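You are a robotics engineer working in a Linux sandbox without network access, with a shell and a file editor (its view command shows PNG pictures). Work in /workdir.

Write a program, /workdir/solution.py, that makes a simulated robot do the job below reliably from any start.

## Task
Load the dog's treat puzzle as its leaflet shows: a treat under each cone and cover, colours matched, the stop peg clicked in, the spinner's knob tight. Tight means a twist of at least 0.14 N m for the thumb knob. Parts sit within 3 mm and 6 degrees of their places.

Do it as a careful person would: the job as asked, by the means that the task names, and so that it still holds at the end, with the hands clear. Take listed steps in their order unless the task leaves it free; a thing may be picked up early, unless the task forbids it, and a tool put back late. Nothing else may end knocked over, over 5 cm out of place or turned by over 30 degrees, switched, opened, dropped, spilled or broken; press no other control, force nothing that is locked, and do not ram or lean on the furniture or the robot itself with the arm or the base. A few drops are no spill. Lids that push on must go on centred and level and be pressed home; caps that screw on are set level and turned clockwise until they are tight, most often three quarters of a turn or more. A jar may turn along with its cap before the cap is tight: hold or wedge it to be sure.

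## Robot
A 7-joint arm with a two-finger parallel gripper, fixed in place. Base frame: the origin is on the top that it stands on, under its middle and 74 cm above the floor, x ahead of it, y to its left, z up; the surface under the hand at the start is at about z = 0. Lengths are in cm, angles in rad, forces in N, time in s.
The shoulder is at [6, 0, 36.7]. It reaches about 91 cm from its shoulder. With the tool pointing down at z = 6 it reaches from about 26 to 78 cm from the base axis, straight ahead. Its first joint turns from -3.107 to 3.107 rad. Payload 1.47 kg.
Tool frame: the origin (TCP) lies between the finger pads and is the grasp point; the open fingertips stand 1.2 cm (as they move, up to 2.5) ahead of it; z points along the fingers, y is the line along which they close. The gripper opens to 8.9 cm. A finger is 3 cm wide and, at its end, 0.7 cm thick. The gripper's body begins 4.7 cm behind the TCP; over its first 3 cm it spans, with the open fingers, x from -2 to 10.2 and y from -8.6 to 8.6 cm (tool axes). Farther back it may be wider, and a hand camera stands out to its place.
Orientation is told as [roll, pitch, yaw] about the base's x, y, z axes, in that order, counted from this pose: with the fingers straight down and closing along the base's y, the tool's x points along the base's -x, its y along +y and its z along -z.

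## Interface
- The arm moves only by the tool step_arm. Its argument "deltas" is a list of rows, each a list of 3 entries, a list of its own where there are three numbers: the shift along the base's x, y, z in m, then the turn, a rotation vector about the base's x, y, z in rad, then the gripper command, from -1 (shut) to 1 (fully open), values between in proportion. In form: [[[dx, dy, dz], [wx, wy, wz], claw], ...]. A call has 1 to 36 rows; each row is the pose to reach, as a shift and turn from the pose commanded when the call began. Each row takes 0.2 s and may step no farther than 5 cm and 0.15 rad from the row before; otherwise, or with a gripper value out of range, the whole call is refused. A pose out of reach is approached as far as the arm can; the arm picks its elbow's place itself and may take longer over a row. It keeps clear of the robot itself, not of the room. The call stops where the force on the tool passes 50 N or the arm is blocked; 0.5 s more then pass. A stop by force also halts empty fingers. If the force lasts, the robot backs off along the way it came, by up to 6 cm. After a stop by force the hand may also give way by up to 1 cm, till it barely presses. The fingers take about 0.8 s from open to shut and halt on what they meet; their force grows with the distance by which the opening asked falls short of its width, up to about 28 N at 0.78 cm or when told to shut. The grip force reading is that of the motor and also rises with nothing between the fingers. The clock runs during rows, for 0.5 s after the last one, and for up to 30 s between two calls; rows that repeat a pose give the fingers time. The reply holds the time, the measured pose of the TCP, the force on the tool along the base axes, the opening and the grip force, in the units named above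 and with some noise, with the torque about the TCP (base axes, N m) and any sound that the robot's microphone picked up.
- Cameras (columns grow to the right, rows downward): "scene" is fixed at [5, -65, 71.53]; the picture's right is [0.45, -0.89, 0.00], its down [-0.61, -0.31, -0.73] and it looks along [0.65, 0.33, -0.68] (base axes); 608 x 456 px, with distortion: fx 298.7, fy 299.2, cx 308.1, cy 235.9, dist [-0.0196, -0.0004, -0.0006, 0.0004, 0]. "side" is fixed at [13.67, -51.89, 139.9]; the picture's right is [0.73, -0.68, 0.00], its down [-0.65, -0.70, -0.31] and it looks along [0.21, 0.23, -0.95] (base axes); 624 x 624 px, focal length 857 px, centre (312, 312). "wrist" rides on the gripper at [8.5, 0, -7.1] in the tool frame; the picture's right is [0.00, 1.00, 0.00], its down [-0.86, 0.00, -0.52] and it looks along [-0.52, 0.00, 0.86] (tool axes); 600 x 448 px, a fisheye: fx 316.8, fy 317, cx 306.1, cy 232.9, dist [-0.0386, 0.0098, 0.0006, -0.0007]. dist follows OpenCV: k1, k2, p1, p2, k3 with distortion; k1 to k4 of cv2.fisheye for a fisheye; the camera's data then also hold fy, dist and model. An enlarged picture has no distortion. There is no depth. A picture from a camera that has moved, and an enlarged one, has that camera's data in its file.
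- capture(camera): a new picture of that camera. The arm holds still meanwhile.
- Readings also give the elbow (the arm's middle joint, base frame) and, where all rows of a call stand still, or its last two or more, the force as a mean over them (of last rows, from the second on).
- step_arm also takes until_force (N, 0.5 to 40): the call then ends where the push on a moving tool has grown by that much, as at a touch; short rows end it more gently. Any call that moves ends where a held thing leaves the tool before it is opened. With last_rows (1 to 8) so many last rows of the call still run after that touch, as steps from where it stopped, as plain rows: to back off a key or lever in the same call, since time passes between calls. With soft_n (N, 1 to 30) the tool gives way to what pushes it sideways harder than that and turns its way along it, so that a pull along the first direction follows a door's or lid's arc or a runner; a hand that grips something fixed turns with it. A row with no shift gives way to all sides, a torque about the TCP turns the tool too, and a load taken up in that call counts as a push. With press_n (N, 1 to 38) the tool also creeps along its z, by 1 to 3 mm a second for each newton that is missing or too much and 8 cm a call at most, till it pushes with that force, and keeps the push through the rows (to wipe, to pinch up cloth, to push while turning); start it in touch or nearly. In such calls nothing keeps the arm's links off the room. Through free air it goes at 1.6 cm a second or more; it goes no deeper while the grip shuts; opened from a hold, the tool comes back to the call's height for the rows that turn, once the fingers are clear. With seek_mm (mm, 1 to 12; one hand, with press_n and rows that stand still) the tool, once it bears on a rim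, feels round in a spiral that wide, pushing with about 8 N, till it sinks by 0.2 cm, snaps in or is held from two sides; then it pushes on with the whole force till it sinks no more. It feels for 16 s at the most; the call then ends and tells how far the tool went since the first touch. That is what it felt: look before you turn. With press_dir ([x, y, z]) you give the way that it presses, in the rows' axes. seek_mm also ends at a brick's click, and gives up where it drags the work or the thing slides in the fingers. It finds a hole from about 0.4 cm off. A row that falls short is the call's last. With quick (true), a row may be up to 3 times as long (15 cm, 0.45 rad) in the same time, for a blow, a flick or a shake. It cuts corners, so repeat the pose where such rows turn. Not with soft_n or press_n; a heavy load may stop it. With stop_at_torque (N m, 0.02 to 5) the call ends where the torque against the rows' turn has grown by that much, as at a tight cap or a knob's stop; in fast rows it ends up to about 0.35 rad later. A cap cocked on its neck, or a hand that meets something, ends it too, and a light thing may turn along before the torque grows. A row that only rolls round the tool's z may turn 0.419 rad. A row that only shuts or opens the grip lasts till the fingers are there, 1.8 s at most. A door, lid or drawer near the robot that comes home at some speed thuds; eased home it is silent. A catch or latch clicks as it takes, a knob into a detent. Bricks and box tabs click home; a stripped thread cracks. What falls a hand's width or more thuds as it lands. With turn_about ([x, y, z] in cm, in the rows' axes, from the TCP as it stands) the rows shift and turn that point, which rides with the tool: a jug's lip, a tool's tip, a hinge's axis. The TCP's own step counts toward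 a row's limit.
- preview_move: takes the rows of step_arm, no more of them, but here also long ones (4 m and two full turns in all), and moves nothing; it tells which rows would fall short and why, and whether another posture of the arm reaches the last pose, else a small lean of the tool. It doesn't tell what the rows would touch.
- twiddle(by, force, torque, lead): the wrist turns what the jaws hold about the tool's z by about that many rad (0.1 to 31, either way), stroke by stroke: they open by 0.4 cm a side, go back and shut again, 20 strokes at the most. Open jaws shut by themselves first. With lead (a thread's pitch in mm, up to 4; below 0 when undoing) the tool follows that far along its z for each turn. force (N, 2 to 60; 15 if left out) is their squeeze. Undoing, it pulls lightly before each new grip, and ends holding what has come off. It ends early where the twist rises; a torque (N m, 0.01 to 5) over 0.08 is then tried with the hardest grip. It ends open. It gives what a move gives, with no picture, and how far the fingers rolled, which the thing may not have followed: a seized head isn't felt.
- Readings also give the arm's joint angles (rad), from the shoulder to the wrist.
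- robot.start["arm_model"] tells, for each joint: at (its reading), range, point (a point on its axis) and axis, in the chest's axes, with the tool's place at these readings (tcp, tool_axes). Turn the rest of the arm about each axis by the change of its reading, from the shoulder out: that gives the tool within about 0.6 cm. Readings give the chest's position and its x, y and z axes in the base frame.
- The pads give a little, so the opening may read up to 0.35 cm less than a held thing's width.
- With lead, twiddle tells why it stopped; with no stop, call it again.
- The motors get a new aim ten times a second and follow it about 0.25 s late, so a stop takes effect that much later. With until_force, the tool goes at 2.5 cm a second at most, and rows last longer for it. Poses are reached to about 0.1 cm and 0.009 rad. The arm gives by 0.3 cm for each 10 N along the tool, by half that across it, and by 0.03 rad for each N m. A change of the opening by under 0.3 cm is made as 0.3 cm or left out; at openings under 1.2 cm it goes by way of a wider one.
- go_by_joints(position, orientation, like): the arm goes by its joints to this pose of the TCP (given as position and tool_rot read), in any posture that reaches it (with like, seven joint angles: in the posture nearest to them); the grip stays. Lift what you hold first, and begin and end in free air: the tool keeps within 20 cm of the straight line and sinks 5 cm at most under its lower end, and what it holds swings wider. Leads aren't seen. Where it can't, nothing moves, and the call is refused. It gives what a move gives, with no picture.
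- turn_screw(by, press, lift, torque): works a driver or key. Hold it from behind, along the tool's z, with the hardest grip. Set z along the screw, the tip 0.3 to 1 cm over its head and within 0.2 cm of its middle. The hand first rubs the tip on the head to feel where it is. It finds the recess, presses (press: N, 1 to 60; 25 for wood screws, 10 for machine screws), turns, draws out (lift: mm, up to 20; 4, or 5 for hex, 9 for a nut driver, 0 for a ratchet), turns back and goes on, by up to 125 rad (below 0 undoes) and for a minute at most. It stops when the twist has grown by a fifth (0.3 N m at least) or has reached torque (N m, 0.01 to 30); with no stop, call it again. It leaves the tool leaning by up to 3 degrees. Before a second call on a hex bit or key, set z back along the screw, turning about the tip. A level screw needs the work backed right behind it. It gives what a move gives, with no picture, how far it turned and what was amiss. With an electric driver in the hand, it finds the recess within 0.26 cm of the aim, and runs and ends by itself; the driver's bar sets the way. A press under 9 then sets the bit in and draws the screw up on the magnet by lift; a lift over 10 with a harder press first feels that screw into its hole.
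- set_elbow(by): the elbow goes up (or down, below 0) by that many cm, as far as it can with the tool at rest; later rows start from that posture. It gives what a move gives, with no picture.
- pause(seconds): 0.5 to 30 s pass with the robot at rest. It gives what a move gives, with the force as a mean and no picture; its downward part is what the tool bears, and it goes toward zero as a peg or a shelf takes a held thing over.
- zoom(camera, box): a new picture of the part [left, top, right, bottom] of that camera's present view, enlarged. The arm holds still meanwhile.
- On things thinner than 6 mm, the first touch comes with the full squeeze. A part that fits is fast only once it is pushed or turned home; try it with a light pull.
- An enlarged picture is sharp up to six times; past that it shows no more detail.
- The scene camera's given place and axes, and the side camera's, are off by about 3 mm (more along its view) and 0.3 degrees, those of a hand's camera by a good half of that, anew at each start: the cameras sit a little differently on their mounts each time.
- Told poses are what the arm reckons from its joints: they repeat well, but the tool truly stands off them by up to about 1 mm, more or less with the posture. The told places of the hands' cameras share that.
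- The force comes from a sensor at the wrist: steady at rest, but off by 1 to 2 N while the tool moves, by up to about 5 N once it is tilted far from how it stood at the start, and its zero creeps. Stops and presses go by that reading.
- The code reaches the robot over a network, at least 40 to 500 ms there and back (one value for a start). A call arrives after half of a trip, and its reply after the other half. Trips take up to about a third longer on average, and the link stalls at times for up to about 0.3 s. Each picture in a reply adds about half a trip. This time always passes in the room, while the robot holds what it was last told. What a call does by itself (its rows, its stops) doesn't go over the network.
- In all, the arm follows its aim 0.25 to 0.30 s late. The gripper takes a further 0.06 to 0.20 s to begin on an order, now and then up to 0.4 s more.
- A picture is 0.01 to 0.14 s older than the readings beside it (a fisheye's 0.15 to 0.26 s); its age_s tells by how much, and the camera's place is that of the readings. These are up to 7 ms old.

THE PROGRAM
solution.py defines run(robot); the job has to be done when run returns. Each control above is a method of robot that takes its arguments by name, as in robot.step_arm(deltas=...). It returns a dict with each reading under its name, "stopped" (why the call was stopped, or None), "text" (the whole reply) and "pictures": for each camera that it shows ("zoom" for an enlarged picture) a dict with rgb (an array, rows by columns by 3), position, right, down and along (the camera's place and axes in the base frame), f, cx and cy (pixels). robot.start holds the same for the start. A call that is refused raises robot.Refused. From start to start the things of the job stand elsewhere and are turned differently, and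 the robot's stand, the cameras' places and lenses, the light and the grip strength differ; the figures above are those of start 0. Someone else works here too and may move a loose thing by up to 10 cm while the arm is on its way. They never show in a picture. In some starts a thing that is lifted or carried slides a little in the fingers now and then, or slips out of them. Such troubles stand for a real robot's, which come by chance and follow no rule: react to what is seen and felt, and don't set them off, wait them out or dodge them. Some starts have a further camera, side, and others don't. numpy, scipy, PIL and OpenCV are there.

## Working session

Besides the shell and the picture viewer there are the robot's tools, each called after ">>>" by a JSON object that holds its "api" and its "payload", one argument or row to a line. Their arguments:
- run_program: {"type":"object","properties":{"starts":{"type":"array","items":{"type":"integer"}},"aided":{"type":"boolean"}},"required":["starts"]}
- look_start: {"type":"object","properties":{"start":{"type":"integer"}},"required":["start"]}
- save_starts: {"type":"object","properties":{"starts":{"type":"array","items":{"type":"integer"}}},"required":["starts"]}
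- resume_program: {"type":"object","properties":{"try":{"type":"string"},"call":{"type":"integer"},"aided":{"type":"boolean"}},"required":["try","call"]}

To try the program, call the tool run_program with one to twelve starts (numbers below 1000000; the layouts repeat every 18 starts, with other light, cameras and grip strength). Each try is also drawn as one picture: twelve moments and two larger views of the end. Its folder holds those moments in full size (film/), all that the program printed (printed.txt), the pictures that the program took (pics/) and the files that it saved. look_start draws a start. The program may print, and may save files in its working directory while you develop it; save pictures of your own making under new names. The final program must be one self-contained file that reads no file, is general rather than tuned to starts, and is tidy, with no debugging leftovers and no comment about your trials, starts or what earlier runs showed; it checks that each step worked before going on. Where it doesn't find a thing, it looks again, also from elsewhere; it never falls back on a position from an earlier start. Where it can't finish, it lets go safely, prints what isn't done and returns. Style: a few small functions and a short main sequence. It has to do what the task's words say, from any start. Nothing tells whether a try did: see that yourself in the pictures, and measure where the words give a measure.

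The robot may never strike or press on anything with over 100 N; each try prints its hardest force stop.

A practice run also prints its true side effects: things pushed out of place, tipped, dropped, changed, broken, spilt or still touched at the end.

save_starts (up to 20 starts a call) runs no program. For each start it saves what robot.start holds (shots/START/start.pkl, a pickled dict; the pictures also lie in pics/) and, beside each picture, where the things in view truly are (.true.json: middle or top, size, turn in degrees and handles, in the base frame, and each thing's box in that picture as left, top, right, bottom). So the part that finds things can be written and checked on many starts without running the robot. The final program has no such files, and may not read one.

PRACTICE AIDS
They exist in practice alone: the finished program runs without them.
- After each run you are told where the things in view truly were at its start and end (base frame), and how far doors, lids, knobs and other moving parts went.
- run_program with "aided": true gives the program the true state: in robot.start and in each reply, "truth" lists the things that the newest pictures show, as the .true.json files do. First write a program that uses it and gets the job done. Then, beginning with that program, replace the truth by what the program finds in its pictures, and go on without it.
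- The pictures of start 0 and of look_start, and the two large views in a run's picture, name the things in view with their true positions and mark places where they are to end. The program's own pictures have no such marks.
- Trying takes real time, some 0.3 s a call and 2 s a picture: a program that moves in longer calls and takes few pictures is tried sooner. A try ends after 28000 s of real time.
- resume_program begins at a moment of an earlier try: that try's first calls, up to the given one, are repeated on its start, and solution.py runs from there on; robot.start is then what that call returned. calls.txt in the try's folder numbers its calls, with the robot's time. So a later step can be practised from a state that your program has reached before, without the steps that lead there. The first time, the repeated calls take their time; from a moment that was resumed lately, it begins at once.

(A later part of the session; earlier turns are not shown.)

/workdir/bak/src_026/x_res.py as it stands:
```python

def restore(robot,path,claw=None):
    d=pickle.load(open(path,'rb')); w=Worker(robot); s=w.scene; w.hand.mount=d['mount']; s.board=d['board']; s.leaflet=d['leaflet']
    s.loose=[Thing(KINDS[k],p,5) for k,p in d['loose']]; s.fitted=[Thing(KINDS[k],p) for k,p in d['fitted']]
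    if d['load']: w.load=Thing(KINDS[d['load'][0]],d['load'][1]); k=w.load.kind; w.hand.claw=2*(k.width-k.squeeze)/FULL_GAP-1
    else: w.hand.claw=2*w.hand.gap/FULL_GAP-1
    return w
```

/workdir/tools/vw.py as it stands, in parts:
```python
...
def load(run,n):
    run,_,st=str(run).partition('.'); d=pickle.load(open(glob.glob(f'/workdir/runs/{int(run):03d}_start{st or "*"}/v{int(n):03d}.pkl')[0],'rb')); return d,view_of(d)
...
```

```bash
cd /workdir; cat src/5_job.py
```

```text
# ---------------------------------------------------------------- looking about

SEARCH = [(26, 0), (-26, 0), (0, 0), (24, -18), (-24, -18), (0, -22), (42, 0), (-42, 0), (28, 18), (-28, 18)]  # board frame


class Scout:
    """The hand, what it holds and what its camera has told of the table."""

    def __init__(self, robot):
        self.robot, self.hand, self.scene = robot, Hand(robot), Scene()
        self.load = None  # the held thing, with its pose in the tool frame
        self.lost = {}  # where a kind of part went missing

    def grips(self, kind):
        return kind.width - kind.squeeze + 0.08 < self.hand.gap < kind.width + 0.5 and self.hand.reply["grasp_force"] > 1.5

    def feel_load(self):
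        if self.load and not self.grips(self.load.kind):
            kind, self.load = self.load.kind, None
            self.lost[kind] = self.hand.pose[:3, 3]
            raise Trouble(f"the {kind.name} slipped out of the fingers")

    def travel(self, goal):
        hand, scene = self.hand, self.scene
        for attempt in range(3):
            if attempt == 2 or hand.flipped and (attempt or not self.load):
                bearing = 0 if scene.board is None else posture(scene.board)[0]
                hand.follow(scene.route(hand.posture, pose_at([bearing, 42, 35, 0, -0.5, 0]), hand.gap, self.load))
                self.feel_load()
                hand.unflip()
            hand.follow(scene.route(hand.posture, goal, hand.gap, self.load))
            self.feel_load()
            if hand.at(goal, 0.6):
                return
        raise Trouble("the arm did not get to its goal")

    def look_at(self, point, distance, heading=0.0, lean=0.45):
        self.travel(self.scene.viewpoint(point, distance, self.hand.gap, heading, lean))
        return self.hand.look()

    def on_board(self, spots):
        return list(apply(self.scene.board, [[*spot, BOARD_TOP] for spot in spots]))

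    def find_the_board(self, views, bearings):
        """Find the board in these pictures, or else from high up at these bearings."""
        while views or bearings:
            if not views:
                self.travel(pose_at([bearings.pop(0), 42, 33, 0, -0.5, 0]))
                views = [self.hand.look()]
            board = find_board(views.pop(0))
            if board is not None:
                self.scene.board = board
                return
        raise Trouble("the board was not found")

    def survey(self):
        """Find the board, the leaflet and the parts, and how the camera sits on the hand."""
        hand, scene, start = self.hand, self.scene, self.robot.start
        views = [View(start["pictures"]["scene"]), hand.view(start)]
        hand.straight(raised(hand.pose, max(0, 33 - hand.pose[2, 3])))
        self.find_the_board(views, [hand.posture[0], 0, -0.6, 0.6])
        views = [self.look_at(point, 40) for point in self.on_board([(0, 3), (27, 0), (-27, 0)])]
        scene.board = fit(views, BOARD_MODEL, scene.board, ON_TABLE, (1.5, 0.8, 0.4)).pose
        scene.leaflet = find_leaflet(views, scene.board).pose
        close = [self.look_at(self.on_board([(0, 0)])[0], 24, heading, 0) for heading in (-1.6, 0, 1.6)]
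        hand.mount, scene.board = calibrate(close, scene.board)
        for view in views:
            view.pose = view.told @ hand.mount
            self.notice(view)
        for heading, point in product((-1.2, 1.2), self.on_board(SEARCH[:2])):
            if any(scene.lacks(kind) for kind in KINDS):
                self.notice(self.look_at(point, 32, heading, 0.15))
        scene.homes = [thing.pose[:3, 3] for thing in scene.loose]

    def notice(self, view):
        """Bring the list of things that stand on the table up to date with a picture."""
        scene = self.scene
        fixed = [apply(scene.board, solid.points) for solid in BOARD_SOLIDS] + [STAND[0].points, apply(scene.leaflet, EASEL)]
        fixed += [body for thing in scene.things() if thing.pose[2, 3] > 0.5 for body in thing.bodies()]
        covered = view.hidden | view.paint(fixed, 0.2)

        def plain(kind, pose):
            pixels = view.project(apply(pose, kind.points))
            return np.mean(view.lookup(covered, pixels, True)) < 0.2 and view.scale(pose[:3, 3]) > 5.5

        scene.loose = [thing for thing in scene.loose
                       if not plain(thing.kind, thing.pose) or has_colour(view, thing.kind, thing.pose)]
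        for kind in KINDS:
            for found in detect(view, kind, covered):
                x, y, _ = apply(inv(scene.board), found.pose[:3, 3])[0]
                if abs(x) < 58 and abs(y) < 40 and plain(kind, found.pose):
                    scene.add(Thing(kind, found.pose, (0.15 - found.error) * min(view.scale(found.pose[:3, 3]), 8)))

    def inspect(self, kind, point):
        """Look from three sides for a part near this point, however it lies."""
        hand, scene, point = self.hand, self.scene, np.append(point[:2], 2.0)
        self.travel(raised(hand.pose, 1))
        hand.set_gap(FULL_GAP)
        known = [body for thing in scene.things() if thing.kind is kind for body in thing.bodies()]
        views = [self.look_at(point, 26, heading, lean) for heading, lean in ((-1.2, 0.1), (1.2, 0.1), (0, 1.0))]
        for view in views:
            self.notice(view)
        known += [body for thing in scene.things() if thing.kind is not kind for body in thing.bodies()]
        known += [apply(scene.board, solid.points) for solid in RING_SOLIDS.get(kind.colour, []) + PATCHES.get(kind.colour, [])]
        views = [view.without([*known, apply(scene.leaflet, EASEL)], 0.2) for view in views]
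        pose = find_anyhow(views, kind, point, scene.floor)
        if pose is not None:
            scene.add(Thing(kind, pose, SURE))

    def locate(self, kind):
        """The loose parts of this kind, the best seen first; looks for one that went missing, or if none is known."""
        points = self.on_board(SEARCH)
        if kind in self.lost:
            last_seen = self.lost.pop(kind)
            self.inspect(kind, last_seen)
            points.sort(key=lambda point: np.linalg.norm(point - last_seen))
        while not (things := [thing for thing in self.scene.loose if thing.kind is kind]):
            if not points:
                raise Trouble(f"no {kind.name} was found")
            self.inspect(kind, points.pop(0))
        return sorted(things, key=lambda thing: -thing.quality)

    def miss(self, thing):
        self.scene.loose = [other for other in self.scene.loose if other is not thing]
        self.lost[thing.kind] = thing.middle()

    def measure(self, view, thing):
        """The pose of a thing in a close view, or None if it isn't about where it should be."""
        kind, eye, board = thing.kind, view.pose[:3, 3], self.scene.board
        nearer = [body for other in self.scene.things() if apart(other.pose, thing.pose) > 1 for body in other.bodies()
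                  if np.linalg.norm(other.middle() - eye) < np.linalg.norm(thing.middle() - eye)]
        on_board = self.scene.floor(kind, thing.pose[:3, 3]) > 0
        view = view.without(nearer + [apply(board, solid.points) for solid in RAILS + ([] if on_board else [SLAB])])
        sunk = max(0, BOARD_TOP - thing.pose[2, 3]) if on_board and tilt_of(thing.pose) < UPRIGHT else 0
        ring = [apply(board, solid.points) for solid in RING_SOLIDS.get(kind.colour, [])
                if apart(board @ frame(*solid.at), thing.pose) < 0.7]
        turns = (0, np.pi / 2) if kind in COVERS and thing.quality < SURE else (0,)
        found = min((fit_part([view], kind, thing.pose @ frame(yaw=turn), sunk, ring) for turn in turns),
                    key=lambda found: found.error)
        return found.pose if found.shows(kind) and has_colour(view, kind, found.pose) else None

    def check_board(self, view, part):
        """Place the board anew by a close view that also shows this part; finds it again if it has been moved."""
        view = view.without([body for thing in [*self.scene.things(), part] for body in thing.bodies()])
        found = fit([view], BOARD_MODEL, self.scene.board, (0.3, 0.3, 0.03, 0, 0, 0.015), (0.8, 0.4, 0.2, 0.12))
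        if found.share > 0.5 and found.hits > 30:
            self.scene.board = frame(*found.pose[:2, 3], 0, yaw_of(found.pose))
            return True
        self.find_the_board([], [posture(self.scene.board)[0] + turn for turn in (0, 0.4, -0.4)])
        return False

    def sight(self, goal):
        """The pose of a part that stands at or near its goal, or None if three close looks don't show it."""
        for heading in (None, 1.6, -1.6):
            point = apply(self.scene.board, goal.middle())[0]
            view = self.look_at(point, 20, heading, 0 if goal.kind in CONES else 0.5)
            if self.check_board(view, Thing(goal.kind, self.scene.board @ goal.pose)):
                seen = self.measure(view, Thing(goal.kind, self.scene.board @ goal.pose, SURE))
                if seen is not None:
                    return seen
        return None

    def confirm(self, goal, slack=(0.4, 0.4, 0.06)):
        """See that a part sits at its goal, within this slack along the board's x and y and in its turn; gives its pose."""
        seen, wanted = self.sight(goal), self.scene.board @ goal.pose
        if seen is None:
            self.miss(Thing(goal.kind, wanted))
        elif np.any(np.abs([*(inv(wanted) @ seen)[:2, 3], yaw_of(inv(wanted) @ seen)]) > slack):
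            self.scene.add(Thing(goal.kind, seen, SURE))
        else:
            return seen
        raise Trouble(f"the {goal.kind.name} is not in its place")

    def started(self, goal, reach=(0.7, 0.7)):
        """The loose part that already stands at this goal, within that reach along the board's x and y, or None."""
        if self.scene.lacks(goal.kind) and (seen := self.sight(goal)) is not None:
            self.scene.add(Thing(goal.kind, seen, SURE))
            self.lost.pop(goal.kind, None)
        for thing in self.locate(goal.kind):
            spot = apply(inv(self.scene.board @ goal.pose), thing.pose[:3, 3])[0]
            if tilt_of(thing.pose) < UPRIGHT and np.all(abs(spot[:2]) < reach):
                return thing
        return None


# ---------------------------------------------------------------- handling

class Worker(Scout):
    def reach_for(self, thing, grasp):
        """Put the open fingers round a thing; tells whether that worked, and else backs off."""
        if grasp is None:
            self.miss(thing)
            raise Trouble(f"there is no way to grip the {thing.kind.name}")
        hand, planned, grip = self.hand, thing.pose, inv(thing.pose) @ grasp
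        hand.set_gap(thing.kind.width + OPEN)
        self.travel(backed(grasp, APPROACH))
        seen = self.measure(hand.look(), thing)
        if seen is None:
            self.miss(thing)
            return False
        thing.pose, thing.quality = seen, SURE
        if apart(planned, seen) > 1.2 or np.linalg.norm(offset(planned, seen)[1]) > 0.3:
            return False
        grasp = seen @ grip
        hand.straight(backed(grasp, 4.5))
        if hand.straight(grasp, 0.5, until_force=4):
            return True
        hand.straight(backed(grasp, APPROACH))
        self.miss(thing)
        return False

    def grip(self, thing, grasp):
        """Close the fingers on a thing; tells whether they hold it, and else backs off."""
        hand, kind, planned = self.hand, thing.kind, thing.pose
        if not self.reach_for(thing, grasp):
            return False
        hand.set_gap(kind.width - kind.squeeze)
        if not self.grips(kind):
            hand.set_gap(kind.width + OPEN)
            hand.straight(backed(hand.pose, APPROACH))
            self.miss(thing)
            return False
        self.load = Thing(kind, inv(grasp) @ planned)  # the fingers centre it between them
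        self.load.pose[[0, 2], 3] = (inv(hand.pose) @ thing.pose)[[0, 2], 3]
        self.scene.loose.remove(thing)
        return True

    def lift(self, goal):
        """Lift the load to this tool pose; it is let go if it sticks or slips."""
        if not self.hand.straight(goal, 0.4, until_force=4) or not self.grips(self.load.kind):
            self.miss(self.let_go())

    def pick(self, thing, grasp):
        if self.grip(thing, grasp):
            self.lift(raised(self.hand.pose, LIFT) if thing.pose[2, 3] > 1.4 else backed(self.hand.pose, LIFT))
        return self.load is not None

    def bring(self, places, hover):
        """Hold the load over the handiest of these poses on the board, lined up by eye; gives the tool's pose for it."""
        hand, scene = self.hand, self.scene
        for _ in range(4):
            costs = scene.place_costs(scene.board @ places, inv(self.load.pose), self.load)
            if costs.min() == np.inf:
                return None
            place = places[costs.argmin()]
            self.travel(raised(scene.board @ place @ inv(self.load.pose), hover))
            self.check_board(hand.look(), Thing(self.load.kind, hand.pose @ self.load.pose))
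            tool = scene.board @ place @ inv(self.load.pose)
            if hand.at(raised(tool, hover), 0.6):
                return tool
        raise Trouble(f"the {self.load.kind.name} could not be lined up")

    def fetch(self, kind, poses, hover=2.5, steepest=np.inf):
        """Take a part and hold it over one of these poses. One that has fallen over, or that can't be gripped as it
        must be, is first stood on a handier place."""
        scene = self.scene
        places = (np.array(poses)[:, None] @ kind.turns).reshape(-1, 4, 4)
        for _ in range(8):
            if self.load:
                self.put_aside()
            things = self.locate(kind)
            grasps = ((thing, scene.grasp(thing, scene.board @ places, steepest)) for thing in things if tilt_of(thing.pose) < UPRIGHT)
            thing, grasp = next(((thing, grasp) for thing, grasp in grasps if grasp is not None), (things[0], None))
            if grasp is None:
                self.pick(thing, scene.any_grasp(thing))
            elif self.pick(thing, grasp) and (tool := self.bring(places, hover)) is not None:
                return tool
        raise Trouble(f"the {kind.name} could not be picked up")

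    def insert(self, goal, hover, rim, steepest=np.inf):
        """Hold a part in its hole or on its post; it is felt in if it bears higher than `rim` over its seat.
        Gives the tool's pose for the seated part."""
        scene = self.scene
        if thing := self.started(goal):
            if not self.grip(thing, scene.grasp(thing, thing.pose[None], steepest)):
                raise Trouble(f"the {goal.kind.name} could not be gripped again")
            seats = scene.board @ goal.pose @ goal.kind.turns
            tool = min(seats, key=lambda seat: abs(wrap(yaw_of(seat) - yaw_of(thing.pose)))) @ inv(self.load.pose)
        else:
            tool = self.fetch(goal.kind, [goal.pose], hover, steepest)
        if self.lower(tool, hover - 1.2) > rim:
            self.hand.follow([self.hand.pose] * 8, press_n=8, press_dir=[0, 0, -1], seek_mm=3)
            self.feel_load()
        return tool

    def lower(self, tool, start=1.2, end=-0.3):
        """Bring the tool down until it touches; gives its height over that pose."""
        hand = self.hand
        hand.straight(raised(tool, min(start, hand.pose[2, 3] - tool[2, 3])), 1.0)
        self.feel_load()
        hand.unloaded = np.array(hand.reply["contact_force"])
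        hand.straight(raised(tool, end), 0.15, until_force=3)
        self.feel_load()
        return hand.pose[2, 3] - tool[2, 3]

    def let_go(self):
        """Open the fingers and lift them clear; gives the thing as it was left."""
        hand, kind = self.hand, self.load.kind
        thing = Thing(kind, hand.pose @ self.load.pose, SURE)
        hand.set_gap(kind.width + LET_GO)
        self.load = None
        hand.straight(raised(hand.pose, 5))
        return thing

    def set_down(self, tool):
        """Put the load on a flat place; gives it as it was left."""
        self.lower(tool, end=-0.5)
        thing = self.let_go()
        if tilt_of(thing.pose) < UPRIGHT:
            point = thing.middle()
            thing.pose = frame(*point[:2], self.scene.floor(thing.kind, point), yaw_of(thing.pose))
            self.scene.loose.append(thing)
        else:
            self.miss(thing)
        return thing

    def put_aside(self):
        tool = self.scene.rest(self.load)
        self.travel(raised(tool, 2.5))
        self.set_down(tool)

    def free_the_hand(self):
        """Put down what the hand still holds."""
        if self.load:
            self.lift(raised(self.hand.pose, LIFT))
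        if self.load:
            self.put_aside()

    def touch(self, tool):
        """Set the shut fingertips down softly at this pose; gives their height over it."""
        hand = self.hand
        hand.set_gap(0)
        self.travel(raised(tool, 4))
        hand.straight(raised(tool, 1.8))
        hand.straight(raised(tool, 0.7), 0.15, until_force=2)
        hand.unloaded = np.array(hand.reply["contact_force"])
        if hand.at(raised(tool, 0.7), 0.2):
            hand.straight(raised(tool, -0.3), 0.028, until_force=1.5)
        return hand.pose[2, 3] - tool[2, 3]


# ---------------------------------------------------------------- the steps

DROPS = (1.6, 1.9, 2.2, 2.5, 2.8, 3.1, 3.8)  # from which a treat may fall into its well
IN_A_WELL = [(lean, 1.2 * lean) for lean in (0, -0.07, -0.14, -0.2, -0.27)]  # stances of the shut fingers
ON_THE_PEG = [(lean, 1.4 * np.sign(lean)) for lean in (0, -0.25, 0.25, -0.5, 0.5)]


def drop_treat(worker, goal):
    """Let a treat go as deep in its well as the fingers allow, and draw it to the middle with their tips."""
    hand, scene = worker.hand, worker.scene
    if fallen_in := worker.started(goal):
        scene.loose.remove(fallen_in)
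    else:
        worker.lower(worker.fetch(TREAT, [raised(goal.pose, drop) for drop in DROPS], 3.0), end=0)
        worker.let_go()
    for _ in range(4):
        seen, well = worker.confirm(goal, 0.9), scene.board @ goal.pose
        stroke = unit(well[:3, 3] - seen[:3, 3]) * min(apart(seen, well), 0.4)
        top = well[:3, 3] + [0, 0, TREAT.height]
        if apart(seen, well) < 0.2 or (tool := scene.touch_pose(top - stroke / 2, IN_A_WELL, unit(stroke))) is None:
            return
        if worker.touch(tool) < 0.2:
            hand.push(3)
            hand.follow([shifted(hand.pose, stroke * k / 5) for k in (1, 2, 3, 4, 5, 5)])
        hand.straight(raised(hand.pose, 5))


def slide_cover(worker, goal):
    """Lay a cover before the channel's mouth and push it in, loose between the fingers so that the rails guide it."""
    hand, scene, kind = worker.hand, worker.scene, goal.kind
    thing = (worker.started(goal, (MOUTH[0] - 1.5 - goal.pose[0, 3], 0.5))
             or worker.set_down(worker.fetch(kind, [frame(*MOUTH, BOARD_TOP)])))
    slots = scene.board @ goal.pose @ kind.turns
    if not worker.reach_for(thing, scene.grasp(thing, slots, headings=[np.pi / 2])):
        raise Trouble(f"the {kind.name} could not be reached")
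    hand.set_gap(kind.width + 0.5)
    slot = min(slots, key=lambda slot: abs(wrap(yaw_of(slot) - yaw_of(thing.pose))))
    play = unit(slot[:3, 3] - thing.pose[:3, 3]) * (hand.gap - 2.05) / 2
    hand.straight(shifted(slot @ inv(thing.pose) @ hand.pose, play), 0.5, until_force=3)
    hand.set_gap(kind.width + 1.3)
    hand.straight(raised(hand.pose, 5))
    scene.loose.remove(thing)
    worker.confirm(goal, (0.22, 0.6, 0.15))


def click_peg(worker, goal):
    """Feel the peg into its hole and press it until it snaps in: on its top, if the grip isn't firm enough."""
    hand, scene = worker.hand, worker.scene
    if "snap" not in hand.heard:
        seat = worker.insert(goal, 3.2, 0.3)
        hand.press_home(27, seat[2, 3] + 0.1)
        worker.feel_load()
        worker.let_go()
    if "snap" not in hand.heard:
        top = worker.confirm(goal)[:3, 3] + [0, 0, PEG.height]
        seat = scene.touch_pose(top, ON_THE_PEG)
        if seat is not None and worker.touch(seat) < 0.7:
            hand.press_home(48, seat[2, 3] - 0.2)
        clicked = "snap" in hand.heard or seat is not None and hand.pose[2, 3] < seat[2, 3] + 0.15
        hand.straight(raised(hand.pose, 5))
        if not clicked:
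            raise Trouble("the stop peg did not click in")
    worker.confirm(goal)


def seat(worker, goal):
    """Stand a cone in its ring, or the spinner on its post."""
    tool = worker.insert(goal, 4.5 if goal.kind is BONE else 2.8, 0.4)
    if worker.hand.pose[2, 3] > tool[2, 3] + 0.7:
        raise Trouble(f"the {goal.kind.name} did not go down to its seat")
    worker.let_go()
    worker.confirm(goal)


def screw_knob(worker, goal):
    """Set the knob on the thread and turn it until the twist asked for is reached."""
    hand = worker.hand
    tool = worker.insert(goal, 3.2, 1.1, steepest=0)
    for _ in range(5):
        stop = hand.read(worker.robot.twiddle(by=31, lead=1.25, torque=0.18))["stopped"]
        if stop:
            break
    tight = "torque asked for" in str(stop) and hand.pose[2, 3] < tool[2, 3] + 0.7
    thing = worker.let_go()
    if not tight:
        worker.miss(thing)
        raise Trouble("the thumb knob did not get tight")
    worker.confirm(goal)


STEPS = [(drop_treat, Thing(TREAT, frame(*well, WELL_FLOOR))) for well in WELLS]
STEPS += [(slide_cover, Thing(kind, frame(*SLOTS[kind.colour], BOARD_TOP))) for kind in COVERS]
STEPS += [(click_peg, Thing(PEG, frame(*PEG_HOLE, PEG_FLOOR)))]
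STEPS += [(seat, Thing(kind, frame(*RINGS[kind.colour], BOARD_TOP))) for kind in CONES]
STEPS += [(seat, Thing(BONE, frame(*POST, BOARD_TOP))), (screw_knob, Thing(KNOB, frame(*POST, POST_SHOULDER)))]


def carry_out(worker, action, goal):
    for attempts_left in reversed(range(6)):
        try:
            worker.free_the_hand()
            action(worker, goal)
            return worker.scene.fitted.append(goal)
        except (Trouble, worker.robot.Refused) as trouble:
            if not attempts_left:
                raise
            print(f"Trying again: {trouble}.")


def run(robot):
    worker, steps = Worker(robot), list(STEPS)
    try:
        worker.survey()
        while steps:
            carry_out(worker, *steps[0])
            steps.pop(0)
    except (Trouble, robot.Refused) as trouble:
        print(f"Stopped: {trouble}. Not in place: {', '.join(goal.kind.name for _, goal in steps)}.")
        with suppress(Trouble, robot.Refused):
            worker.free_the_hand()
    worker.hand.straight(raised(worker.hand.pose, 8))
```

```bash
cd /workdir; cat runs/032_start11/q.txt; cat runs/032_start11/log.txt | cut -c1-220 | head -60; cat src/x_t.py src/x_res.py; cat src/dbg.py
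```

```text
0 508.2 -0.57 49.52 15.35 0.0 -0.0 -0.0 0.103 0.445 -0.686 2.126 0.431 0.705 -0.304 22.61 -1.6 61.42
1 509.9 -0.57 49.52 15.34 0.0 -0.0 -0.0 0.103 0.445 -0.686 2.126 0.431 0.705 -0.304 22.49 -1.59 61.4
2 511.5 -0.52 44.04 14.32 0.4 -0.16 -0.0 0.059 0.22 -0.555 2.471 0.489 0.368 -0.799 16.89 -2.08 64.31
3 513.0 -0.47 38.74 13.26 0.8 -0.33 0.0 -0.154 0.098 -0.312 2.641 1.005 0.312 -1.742 13.49 -2.81 65.4
4 514.5 -0.44 33.15 12.16 1.21 -0.49 -0.0 -0.258 0.052 -0.344 2.723 1.121 0.555 -2.398 11.8 -3.42 65.69
5 516.1 -0.39 27.67 11.17 1.6 -0.65 0.01 -0.347 0.136 -0.401 2.693 0.913 0.864 -2.768 13.59 -4.91 65.11
6 517.7 -0.35 22.26 10.12 2.01 -0.82 -0.0 -0.384 0.293 -0.382 2.602 0.682 1.089 -3.032 17.4 -6.7 63.3
7 519.2 -0.3 16.89 9.07 2.41 -0.97 -0.01 -0.707 0.415 0.024 2.539 0.314 1.148 -3.065 18.69 -10.7 61.41
8 520.3 -0.3 16.8 9.07 2.4 -0.98 0.0 -0.703 0.419 0.023 2.538 0.314 1.152 -3.058 18.79 -10.71 61.28
10 522.0 -0.25 16.13 6.85 2.36 -0.98 -0.0 -0.74 0.487 0.079 2.55 0.314 1.063 -3.063 19.79 -12.1 60.18
11 524.7 -0.15 14.58 2.8 2.26 -0.97 0.01 -0.812 0.627 0.159 2.566 0.291 0.899 -3.044 21.31 -14.9 57.4
12 526.0 -0.15 14.58 2.8 2.26 -0.97 0.01 -0.812 0.627 0.159 2.566 0.291 0.899 -3.044 21.31 -14.9 57.4
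13 528.7 -0.23 15.66 5.91 2.34 -0.97 0.01 -1.026 0.539 0.321 2.567 0.159 0.993 -2.93 17.39 -15.6 59.31
14 532.0 -0.23 21.47 11.45 2.34 -0.97 0.01 -1.007 0.429 0.389 2.433 0.225 1.222 -2.866 16.51 -13.01 61.3
15 533.5 -0.23 32.81 11.58 2.34 -0.97 0.01 -0.906 0.66 0.401 2.026 0.215 1.368 -2.721 20.98 -15.9 56.89
16 535.0 -0.24 44.26 11.47 2.34 -0.97 0.01 -0.782 0.949 0.401 1.492 0.187 1.578 -2.587 26.39 -17.3 49.8
17 536.6 -0.23 49.9 11.46 2.1 -0.98 0.01 -0.796 1.028 0.407 1.363 0.309 1.527 -2.447 26.79 -18.3 47.7
18 538.1 -0.22 50.09 11.64 1.63 -0.97 0.0 -0.946 0.813 0.443 1.801 0.623 1.119 -2.403 22.2 -18.61 53.41
19 539.7 -0.22 49.99 11.37 1.16 -0.97 0.0 -1.068 0.661 0.562 2.145 1.093 0.731 -2.506 18.8 -17.49 57.11
20 541.2 -0.21 49.98 11.53 0.68 -0.98 0.0 -1.136 0.597 0.717 2.309 1.918 0.483 -2.92 17.39 -16.5 58.71
21 542.9 -0.21 50.04 11.52 0.2 -0.97 -0.0 -0.391 0.396 0.113 2.429 2.803 0.656 -3.067 21.09 -5.59 61.7
22 546.2 -0.2 49.97 11.48 -0.27 -0.98 0.0 1.36 1.358 -1.131 2.367 2.889 0.48 -1.424 16.72 27.51 40.7
23 547.8 -0.19 49.97 11.46 -0.75 -0.98 0.0 1.148 1.244 -0.951 2.0 2.653 -0.204 -1.025 21.68 24.5 43.2
24 549.5 -0.19 41.26 11.57 -0.86 -0.98 0.0 1.335 1.18 -0.915 2.206 2.69 -0.279 -0.89 16.72 26.59 44.9
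25 551.1 -0.19 32.49 9.96 -0.87 -0.98 0.0 1.58 1.176 -0.833 2.419 2.772 -0.264 -0.74 9.69 28.41 44.68
26 552.2 -0.19 32.49 10.07 -0.86 -0.97 -0.01 1.573 1.166 -0.834 2.421 2.765 -0.265 -0.747 9.9 28.3 45.01
28 553.9 -0.19 32.45 8.78 -0.87 -0.98 0.01 1.569 1.213 -0.805 2.4 2.782 -0.253 -0.717 9.89 28.71 43.62
29 557.6 -0.19 32.46 6.89 -0.87 -0.98 0.0 1.543 1.255 -0.726 2.379 2.66 -0.246 -0.531 10.31 29.0 42.09
30 563.8 -0.19 32.34 5.41 -0.89 -0.99 0.0 1.52 1.3 -0.688 2.335 2.658 -0.264 -0.483 10.81 29.11 40.6
31 565.4 -0.19 32.34 5.4 -0.89 -0.99 0.0 1.522 1.3 -0.688 2.335 2.658 -0.264 -0.483 10.81 29.11 40.6
32 567.1 -0.19 32.33 10.4 -0.89 -0.99 0.0 1.555 1.14 -0.773 2.44 2.578 -0.298 -0.517 10.09 28.11 45.5
33 568.8 -0.19 44.16 10.39 -0.89 -0.99 0.0 1.192 1.187 -0.81 2.107 2.44 -0.346 -0.656 20.09 25.09 44.29
34 570.4 -0.21 49.94 15.88 -0.69 -0.88 0.0 1.115 0.969 -0.935 2.159 2.21 -0.176 -0.801 21.18 21.39 50.68
35 572.7 -0.26 49.96 26.72 -0.29 -0.66 -0.0 0.305 0.173 -0.307 2.143 2.279 -0.38 -1.833 15.99 1.5 64.69
36 574.3 -0.29 47.34 35.0 -0.01 -0.5 0.0 -0.714 0.084 0.459 1.866 3.061 -0.702 -3.06 12.9 -2.92 65.5
37 578.0 -0.3 42.01 35.03 0.01 -0.5 -0.0 -1.89 0.48 2.002 2.149 2.309 -0.857 -2.344 6.9 -12.5 63.7
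38 582.1 -0.3 41.99 35.0 0.01 -0.5 -0.0 -0.288 -0.503 -0.009 2.641 -0.012 0.506 0.003 -3.1 2.71 64.89
39 583.8 -0.22 38.04 26.2 -0.52 -0.51 0.0 -0.616 -0.497 0.515 2.841 -0.173 0.33 0.792 -0.67 7.88 64.61
40 585.4 -0.15 34.05 17.47 -1.04 -0.52 0.0 -1.065 -0.452 1.211 2.857 -0.258 0.33 1.567 4.9 12.1 63.93
41 586.9 -0.12 32.08 13.24 -1.3 -0.52 -0.0 -1.37 -0.445 1.618 2.81 -0.218 0.365 1.859 8.61 13.6 63.01
[9] measure: spinner  (n142 s0.96 e0.032) err [0.04 0.03 0.  ] yaw -0.0
[12] grip: spinner True gap 3.09 f 26.5 r15 psi 2.3 lean 56 t=526.0
[26] travel: FLIPPED [-0.19 32.49 10.07 -0.86 -0.97 -0.01] q [ 1.57  1.17 -0.83  2.42  2.77 -0.27 -0.75]
[27] check_board: True (n223 s0.89 e0.057) err [ 0.09 -0.07] 0.3
[29]   > stopped in row 15: touch F [0.6, -1.2, -0.5] M [0.12, 0.07, 0.08] gap 3.09
[29] lower: 1.38 (tool z 5.5)
[30]   > the tool went since the first touch: [-0.1, 0.05, -0.04] | stopped in row 8: it sank and bears again, or is held from two sides F [0.7, -1.2, -0.1] M [0.05, -0.01, 0.12] gap 3.09
[38] unflip: q [-0.29 -0.5  -0.01  2.64 -0.01  0.51  0.  ]
[42] check_board: True (n268 s0.89 e0.055) err [-0.02 -0.06] -0.3
[42] measure: spinner  (n131 s0.98 e0.028) err [0.05 0.02 0.02] yaw -0.2
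[42] confirm: seen [ 0.06 -0.13] RESULT spinner [ 0.05 -0.09 -0.02] yaw -1 tilt 0 t=586.9

def run(robot):
    w=restore(robot,'/workdir/runs/030_start11/v249.pkl',11)
    f=Hand.follow
    def follow(self,poses,**o):
        if len(poses)>6 and not o:
            for i in range(0,len(poses),4):
                if not f(self,poses[i:i+4]): return False
            return True
        return f(self,poses,**o)
    Hand.follow=follow
    carry_out(w,*STEPS[11])

def restore(robot,path,steps_done=None):
    d=pickle.load(open(path,'rb')); w=Worker(robot); s=w.scene; w.hand.mount=d['mount']; s.board=d['board']; s.leaflet=d['leaflet']
    s.loose=[Thing(KINDS[k],p,1) for k,p in d['loose']]; s.fitted=[Thing(KINDS[k],p) for k,p in d['fitted']]
    if steps_done: s.fitted=[g for _,g in STEPS[:steps_done]]
    first=sorted(glob.glob(os.path.dirname(path)+'/v*.pkl'))
    s.homes=[p[:3,3] for k,p in max((pickle.load(open(f,'rb'))['loose'] for f in first[:12]),key=len)]
    if d['load']: w.load=Thing(KINDS[d['load'][0]],d['load'][1]); k=w.load.kind; w.hand.claw=2*(k.width-k.squeeze)/FULL_GAP-1
    else: w.hand.claw=2*w.hand.gap/FULL_GAP-1
    return w
import glob,os


# ================================================================ development only
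import functools, pickle, time, traceback
np.set_printoptions(precision=2, suppress=True, linewidth=200)
NAME={'treat':'liver treat','cover':'sliding cover','peg':'stop peg','cone':'wooden cone','spinner':'bone spinner','knob':'thumb knob'}
DBG=dict(n=0,calls=-1,W=None,T=None,log=open('log.txt','w'),q=open('q.txt','w'))
def log(*a): print(f"[{DBG['calls']}]",*a,file=DBG['log'],flush=True)
_print=print
def print(*a,**k):
    if 'file' not in k: _print(f"[{DBG['calls']}] !!!",*a,file=DBG['log'],flush=True)
    _print(*a,**k)
def _truth(name,pose):
    T=[t for t in (DBG['T'] or []) if t['name']==name]
    return min(T,key=lambda t:np.hypot(*(pose[:2,3]-t['centre'][:2])),default=None)
def _vs(kind,pose):
    t=_truth(NAME[kind.name.split()[-1]],pose)
    if t is None: return ''
    c=apply(pose,[0,0,kind.height/2])[0]
    return f" err {c-t['centre']}"+(f" yaw {np.degrees(wrap(yaw_of(pose)-np.radians(t['yaw']),np.pi)):.1f}" if kind.symmetry==2 else '')+(f" TILT {t['tilt']}" if t['tilt']>1 else '')
def _board(pose):
    t=_truth('puzzle board',pose)
    return '' if t is None else f" err {pose[:2,3]-t['centre'][:2]} {np.degrees(wrap(yaw_of(pose)-np.radians(t['yaw']))):.1f}"
def _wrap(cls,name,after):
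    if not hasattr(cls,name): return
    f=getattr(cls,name)
    @functools.wraps(f)
    def g(self,*a,**k):
        pre=self.load.pose.copy() if getattr(self,'load',None) else None
        DBG['fits']=[]
        try: r=f(self,*a,**k)
        except Trouble as e:
            if not getattr(e,'seen',0): log(f"{name} TROUBLE {e} {_fits()}")
            e.seen=1; raise
        m=after(self,r,a,pre)
        if m: log(f"{name}: {m}")
        return r
    setattr(cls,name,g)
_fit=fit
def fit(*a,**k):
    r=_fit(*a,**k); DBG.setdefault('fits',[]).append(r); return r
def _fits(): return ''.join(f'(n{r.hits} s{r.share:.2f} e{r.error:.3f})' for r in DBG.get('fits',[])[-3:])
_read=Hand.read
def _r(self,reply):
    DBG['calls']+=1
    extra=[l.split(';')[0] for l in reply['text'].split('\n') if l.split(':')[0] not in ('time','position','tool_rot','contact_force','moment','finger_gap','grasp_force','joint angles','elbow','chest position','chest axes','mean force','stops so far',"joints allow a turn about the tool's z of") and not l.startswith(('stops so far','hardest press')) and not reply.get('pictures')]
    if extra: log("  >",' | '.join(extra).replace('the force on the tool changed by as much as was asked','touch')[:300],'F',reply['contact_force'],'M',reply['moment'],'gap',reply['finger_gap'])
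    r=_read(self,reply); _print(DBG['calls'],reply['time'],*np.round(self.posture,2),*reply['joint angles'],*reply['elbow'],file=DBG['q'],flush=True); return r
Hand.read=_r
_view=Hand.view
def _v(self,reply):
    if reply is not self.robot.start: DBG['calls']+=1
    DBG['T']=reply.get('truth'); return _view(self,reply)
Hand.view=_v
_look=Hand.look
def _l(self):
    v=_look(self); W=DBG['W']; s=W.scene
    pickle.dump(dict(picture={k:x for k,x in v.picture.items()},tool=self.pose,gap=self.gap,mount=self.mount,truth=DBG['T'],board=s.board,leaflet=s.leaflet,
        loose=[(KINDS.index(t.kind),t.pose) for t in s.loose],fitted=[(KINDS.index(t.kind),t.pose) for t in s.fitted],load=W.load and (KINDS.index(W.load.kind),W.load.pose)),open(f"v{DBG['calls']:03d}.pkl",'wb'))
    return v
Hand.look=_l
_init=Worker.__init__
def _i(self,robot): DBG['W']=self; _init(self,robot)
Worker.__init__=_i
def _d(a,b):
    return f"{b[:3,3]-a[:3,3]} {np.degrees(Rotation.from_matrix(b[:3,:3]@a[:3,:3].T).as_rotvec())}"
def _result(s,goal):
    t=_truth(NAME[goal.kind.name.split()[-1]],s.scene.board@goal.pose); b=_truth('puzzle board',s.scene.board)
    if t is None or b is None: return f'{goal.kind.name} no truth'
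    B=frame(*b['centre'][:2],0,np.radians(b['yaw'])); d=apply(inv(B),t['centre'])[0]-goal.pose[:3,3]-[0,0,goal.kind.height/2]
    yaw=wrap(t['yaw']-b['yaw'],180)*(goal.kind.symmetry==2)
    return f"RESULT {goal.kind.name} {d} yaw {yaw:.0f} tilt {t['tilt']} t={s.hand.reply['time']}"+(' BAD' if np.linalg.norm(d)>.3 or abs(yaw)>4 or t['tilt']>4 else '')
_wrap(Worker,'survey',lambda s,r,a,p:f"mount {_d(np.eye(4),s.hand.mount)} board{_board(s.scene.board)} leaflet {s.scene.leaflet[:2,3]} {np.degrees(yaw_of(s.scene.leaflet)):.0f}\n"+'\n'.join(f"    {t.kind.name} {t.pose[:2,3]} {t.quality:.1f}{_vs(t.kind,t.pose)}" for t in s.scene.loose))
_wrap(Worker,'measure',lambda s,r,a,p:f"{a[1].kind.name} {'MISSING' if r is None else ''} {_fits()}{_vs(a[1].kind,a[1].pose if r is None else r)}")
_wrap(Worker,'check_board',lambda s,r,a,p:f"{r} {_fits()}{_board(s.scene.board)}")
_wrap(Worker,'touch',lambda s,r,a,p:f"{r:.2f} F {np.array(s.hand.reply['contact_force'])-s.hand.unloaded} psi {posture(a[0])[3]:.1f} lean {-np.degrees(posture(a[0])[4]):.0f}")
_wrap(Worker,'grip',lambda s,r,a,p:f"{a[0].kind.name} {r} gap {s.hand.gap} f {s.hand.reply['grasp_force']} r{posture(a[1])[1]:.0f} psi {posture(a[1])[3]:.1f} lean {-np.degrees(posture(a[1])[4]):.0f} t={s.hand.reply['time']}")
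_wrap(Worker,'lower',lambda s,r,a,p:f"{r:.2f} (tool z {a[0][2,3]:.1f})")
_wrap(Worker,'confirm',lambda s,r,a,p:f'seen {(inv(s.scene.board@a[0].pose)@r)[:2,3]} '+_result(s,a[0]))
_wrap(Worker,'inspect',lambda s,r,a,p:f"{a[0].name} at {a[1][:2]} {_fits()} known "+' ; '.join(f"{t.middle()} q{t.quality:.1f} tilt {np.degrees(tilt_of(t.pose)):.0f}{_vs(t.kind,t.pose)}" for t in s.scene.loose if t.kind is a[0])+f" truth {[(t['centre'],t['tilt']) for t in DBG['T'] or [] if t['name']==NAME[a[0].name.split()[-1]] and np.hypot(*(a[1][:2]-t['centre'][:2]))<15]}")
_wrap(Worker,'put_aside',lambda s,r,a,p:f'ASIDE {s.hand.posture}')
_wrap(Hand,'push',lambda s,r,a,p:f"{a[0]:.0f} z {s.pose[2,3]:.2f} F {s.reply['contact_force']}")
_wrap(Worker,'travel',lambda s,r,a,p:s.hand.flipped and f"FLIPPED {s.hand.posture} q {np.array(s.hand.reply['joint angles'])}")
_wrap(Hand,'unflip',lambda s,r,a,p:f"q {np.array(s.reply['joint angles'])}")
_run=run
def run(robot):
    t=time.process_time()
    try: _run(robot)
    except Exception: print(traceback.format_exc())
    log(f'cpu {time.process_time()-t:.0f}')
```

```bash
cd /workdir; cat src/1_shapes.py; python3 -c "
import pickle,glob
s=pickle.load(open(glob.glob('shots/*/start.pkl')[0],'rb'))
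import pprint; pprint.pprint({k:v for k,v in s.items() if k not in ('pictures','text','truth')}, width=200)"
```

```text
"""Load the dog's treat puzzle in the leaflet's order: treats, covers, stop peg, cones, spinner, knob.

Lengths are in cm and angles in rad. A pose is a 4 x 4 matrix; a part's origin is the middle of its foot.
Things are found by fitting their outlines to the edges in the hand camera's pictures.
"""
from contextlib import suppress
from copy import copy
from dataclasses import dataclass, field
from itertools import product

import cv2
import numpy as np
from scipy.ndimage import gaussian_filter1d
from scipy.optimize import least_squares
from scipy.spatial.transform import Rotation


class Trouble(Exception):
    """A step did not work."""


# ---------------------------------------------------------------- poses

def frame(x=0.0, y=0.0, z=0.0, yaw=0.0, pitch=0.0, roll=0.0):
    pose = np.eye(4)
    pose[:3, :3] = Rotation.from_euler("xyz", [roll, pitch, yaw]).as_matrix()
    pose[:3, 3] = x, y, z
    return pose


def twist(delta):
    """The pose given by a shift and a rotation vector."""
    pose = np.eye(4)
    pose[:3, :3] = cv2.Rodrigues(np.array(delta[3:], float))[0]
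    pose[:3, 3] = delta[:3]
    return pose


def apply(pose, points):
    return np.asarray(points) @ np.swapaxes(pose[..., :3, :3], -1, -2) + pose[..., None, :3, 3]


def shifted(pose, shift):
    return twist([*shift, 0, 0, 0]) @ pose


def raised(pose, height):
    return shifted(pose, (0, 0, height))


def apart(a, b):
    """The level distance between two poses."""
    return np.linalg.norm(a[:2, 3] - b[:2, 3])


def yaw_of(pose):
    return np.arctan2(pose[1, 0], pose[0, 0])


def tilt_of(pose):
    return np.arccos(np.clip(pose[2, 2], -1, 1))


def wrap(angle, period=2 * np.pi):
    return (angle + period / 2) % period - period / 2


def unit(vectors):
    return vectors / np.linalg.norm(vectors, axis=-1, keepdims=True)


inv = np.linalg.inv


# ---------------------------------------------------------------- shapes

class Solid:
    """A convex body: a rectangle of half sizes `core` at `at`, padded by a radius at each (radius, height)."""

    def __init__(self, profile, at=(0, 0), core=(0, 0)):
        self.at, self.core = np.array(at, float), np.array(core, float)
        self.radius = max(radius for radius, _ in profile)
        self.low, self.high = profile[0][1], profile[-1][1]
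        angles = (np.arange(32) + 0.5) * np.pi / 16
        rim = np.column_stack([np.cos(angles), np.sin(angles)])
        self.points = np.unique(np.vstack([
            np.column_stack([self.at + np.sign(rim) * self.core + radius * rim, np.full(len(rim), height)])
            for radius, height in profile]), axis=0)

    def distance(self, points):
        outside = abs(points[..., :2] - self.at) - self.core
        level = np.linalg.norm(np.maximum(outside, 0), axis=-1) + np.minimum(outside.max(-1), 0) - self.radius
        upright = np.maximum(self.low - points[..., 2], points[..., 2] - self.high)
        return np.hypot(np.maximum(level, 0), np.maximum(upright, 0)) + np.minimum(np.maximum(level, upright), 0)


def block(half, low, high, at=(0, 0), corner=0.0):
    return Solid([(corner, low), (corner, high)], at, np.subtract(half, corner))


@dataclass(eq=False)
class Kind:
    name: str
    colour: str
    solids: list
    width: float  # between the pads
    grip_height: float  # of the fingertips over the part's foot
    twists: tuple = (0.0,)  # the hand's headings on the part that give a sound grip
    symmetry: int = 24  # the number of turns that leave the part the same
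    squeeze: float = 1.0  # how far under its width the fingers are told to close
    tilts: tuple = (0.0, np.pi / 2, np.pi)  # at which it can come to rest
    count: int = 1
    points: np.ndarray = field(init=False)

    def __post_init__(self):
        self.points = np.vstack([solid.points for solid in self.solids])
        self.height = self.points[:, 2].max()
        self.model = {self.colour: self.solids}
        self.turns = np.array([frame(yaw=2 * np.pi * k / self.symmetry) for k in range(self.symmetry)])


SURE = 2.0  # the quality of a close sighting


@dataclass(eq=False)
class Thing:
    kind: Kind
    pose: np.ndarray
    quality: float = 0.0  # of the sighting that placed it

    def bodies(self):
        return [apply(self.pose, solid.points) for solid in self.kind.solids]

    def middle(self):
        return apply(self.pose, [0, 0, self.kind.height / 2])[0]


def cover(colour):
    solids = [block((2.72, 2.52), 0.3, 0.6, corner=0.45), block((1.08, 1.08), 0.6, 3.35, corner=0.15)]
    return Kind(f"{colour} cover", colour, solids, 2.2, 1.9, (0.0, np.pi / 2), 2, tilts=(0.0, 2.1, np.pi))


def cone(colour):
    solids = [Solid([(2.3, 0), (2.3, 1.05), (1.1, 2.2)]), Solid([(1.1, 2.2), (1.1, 3.6)]),
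              Solid([(1.1, 3.6), (1.42, 4.0), (1.42, 4.55), (0.9, 5.2)])]
    return Kind(f"{colour} cone", colour, solids, 2.8, 3.2, tilts=(0.0, 1.82))


TREAT = Kind("treat", "brown", [Solid([(1.24, 0), (1.24, 1.4), (1.05, 1.6)])], 2.5, 0.65,
             squeeze=0.3, tilts=(0.0, np.pi / 2), count=5)
COVERS = [cover("yellow"), cover("green")]
PEG = Kind("stop peg", "black", [Solid([(1.0, 0), (1.0, 1.2)]), Solid([(1.35, 1.2), (1.35, 2.9), (1.05, 3.2)])],
           2.7, 1.7)
CONES = [cone("purple"), cone("blue"), cone("red")]
BONE = Kind("spinner", "white",
            [block((4.6, 0.92), 0, 1.6), Solid([(1.52, 0), (1.52, 1.6)])]
            + [Solid([(1.15, 0), (1.15, 1.45), (1.0, 1.6)], (x, y)) for x in (-4.6, 4.6) for y in (-0.95, 0.95)],
            3.0, 0.6, (0.0, 0.17, -0.17, 0.32, -0.32), 2, tilts=(0.0,))
KNOB = Kind("thumb knob", "orange", [Solid([(1.1, 0), (1.1, 1.2)]), Solid([(1.58, 1.2), (1.58, 2.6), (1.4, 2.8)])],
            3.2, 1.4)
KINDS = [TREAT, *COVERS, PEG, *CONES, BONE, KNOB]

# The board, in its own frame: x runs along the covers' channel towards its mouth, the rings lie at +y.
BOARD_TOP, WELL_FLOOR, PEG_FLOOR = 2.72, 0.9, 1.52
CHANNEL_Y = -6.2
RINGS = {"purple": (-7.0, 1.2), "blue": (-2.5, 6.8), "red": (-11.5, 6.8)}
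SLOTS = {"yellow": (-11.5, CHANNEL_Y), "green": (-3.5, CHANNEL_Y)}
WELLS = [*SLOTS.values(), *RINGS.values()]
MOUTH = (7.3, CHANNEL_Y)
PEG_HOLE = (5.2, CHANNEL_Y)
POST, POST_SHOULDER, POST_TOP = (8.5, 4.5), 4.4, 5.6
SLAB = block((16.05, 11.05), 0.1, BOARD_TOP, corner=2.2)
RAILS = [block((9.4, 0.85), BOARD_TOP, 4.1, (-5.6, CHANNEL_Y + side)) for side in (-2.75, 2.75)]
RAILS.append(block((0.4, 3.6), BOARD_TOP, 4.1, (-14.7, CHANNEL_Y)))
RING_SOLIDS = {colour: [Solid([(2.75, BOARD_TOP), (2.75, 3.45), (2.65, 3.56)], at)] for colour, at in RINGS.items()}
PATCHES = {colour: [block((2.7, 0.6), 4.11, 4.11, (x, -9.05))] for colour, (x, _) in SLOTS.items()}
BOARD_MODEL = {"wood": [SLAB], **RING_SOLIDS, **PATCHES}
BOARD_SOLIDS = [SLAB, *RAILS, *sum(RING_SOLIDS.values(), []), Solid([(0.7, BOARD_TOP), (0.7, POST_TOP)], POST)]

# The leaflet leans back on its easel, from its foot at -y to its head.
LEAFLET_HALF, LEAFLET_FOOT, LEAFLET_HEAD = 21.0, np.array([-9.65, 0.0]), np.array([5.3, 26.5])
LEAFLET_FACE = np.array([[x, *edge] for x in (-LEAFLET_HALF, LEAFLET_HALF) for edge in (LEAFLET_FOOT, LEAFLET_HEAD)])
EASEL = np.vstack([LEAFLET_FACE, [[-LEAFLET_HALF, 9.65, 0], [LEAFLET_HALF, 9.65, 0]]])
EASEL_SLOPE = frame(0, *LEAFLET_FOOT, roll=-np.arctan2(*(LEAFLET_HEAD - LEAFLET_FOOT)))
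EASEL_SOLID = block((LEAFLET_HALF + 0.1, 9), -10, 30.6, (0, 9))  # in the sloping frame
WALL = block((30, 10), 0, 100, (0, 21))
BACKYARD = [block((45, 20), 0, 27, (0, 31)), block((60, 10), 0, 100, (0, 42))]  # where both may be, in the board's frame

# The robot.
SHOULDER = np.array([6.0, 0.0, 36.7])
STAND = [block((13.8, 17.2), 7.0, 10.0, (0.2, 4.0)), Solid([(12.0, 0), (12.0, 7.0)]),
         Solid([(6.5, 10), (6.5, 42)], SHOULDER[:2])]
FULL_GAP = 8.9


def tip_reach(gap):
    """How far the fingertips stand ahead of the TCP."""
    return np.interp(gap, [0, 1.8, 2.7, 3.6, 4.5, 6.7, 8.9], [2.4, 2.5, 2.49, 2.44, 2.33, 1.91, 1.22])


def finger_boxes(gap):
    """The fingers and their links as boxes (x, y and z range) in the tool frame."""
    tip, inner = tip_reach(gap), gap / 2
    boxes = [((-1.5, 1.5), (inner, inner + 0.7), (tip - 1.6, tip)),
             ((-1.5, 1.5), (inner, inner + 1.1), (tip - 3.6, tip - 1.6)),
             ((-1.5, 1.5), (inner + 0.3, inner + 2.4), (tip - 5.6, tip - 3.2)),
             ((-1.3, 1.3), (inner + 0.6, 5.8 + gap / 3), (tip - 9.0, tip - 5.0))]
    return boxes + [(x, (-y[1], -y[0]), z) for x, y, z in boxes]


PALM_BOXES = [((-2.7, 2.7), (-5.3, 5.3), (-9.0, -4.7)), ((-3.7, 3.7), (-5.3, 5.3), (-19.0, -9.0)),
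              ((-5.7, -3.0), (-2.5, 2.5), (-13.0, -8.3))]
CAMERA_BOX = ((6.8, 10.8), (-1.6, 1.6), (-10.5, -6.0))
CAMERA = twist([8.5, 0, -7.1, 0, 0, 0]) @ frame(pitch=-0.5435) @ frame(yaw=np.pi / 2)


def box_points(box, spacing):
    """Points on a box's faces."""
    axes = [np.linspace(low, high, int(np.ceil((high - low) / spacing)) + 1) for low, high in box]
    points = np.stack(np.meshgrid(*axes), -1).reshape(-1, 3)
    return points[((points == points.min(0)) | (points == points.max(0))).any(1)]
{'arm_model': {'at': [-1.78652, -0.94719, 1.23674, 2.24781, 0.89012, 1.41127, 2.19528],
               'axis': [[0.0, 0.0, 1.0], [0.9768, -0.2141, 0.0], [0.1738, 0.793, 0.5839], [0.4383, 0.4687, -0.767], [0.5785, -0.8002, -0.1583], [0.8104, 0.5858, 0.0006], [0.0009, -0.0002, -1.0]],
               'point': [[6.0, 0.0, 0.0], [6.0, 0.0, 0.0], [11.09, 23.24, 17.11], [15.72, 21.19, 18.51], [40.87, -3.31, 17.91], [40.87, -3.31, 17.91], [45.33, -9.47, 8.21]],
               'range': [[-3.05433, 3.05433], [-2.02458, 2.05949], [-3.05433, 3.05433], [-0.05236, 3.15905], [-3.05433, 3.05433], [-1.65806, 3.10669], [-3.05433, 3.05433]],
               'slides': [False, False, False, False, False, False, False],
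               'tcp': [45.34, -9.48, -6.77],
               'tool_axes': [[-1.0, -0.0015, -0.0009], [-0.0015, 1.0, -0.0002], [0.0009, -0.0002, -1.0]]},
 'chest axes': [[1.0, -0.0002, 0.0], [0.0002, 1.0, 0.0], [0.0, 0.0, 1.0]],
 'chest position': [-0.0, -0.0, 36.72],
 'contact_force': [0.0, 0.0, 0.0],
 'elbow': [15.69, 21.21, 55.18],
 'finger_gap': 8.88,
 'grasp_force': 0.0,
 'joint angles': [-1.787, -0.948, 1.237, 2.248, 0.89, 1.412, 2.196],
 'moment': [0.0, 0.0, 0.0],
 'position': [45.34, -9.51, 29.93],
 'stopped': None,
 'time': 0.0,
 'tool_rot': [0.0, 0.0, 0.002]}
```

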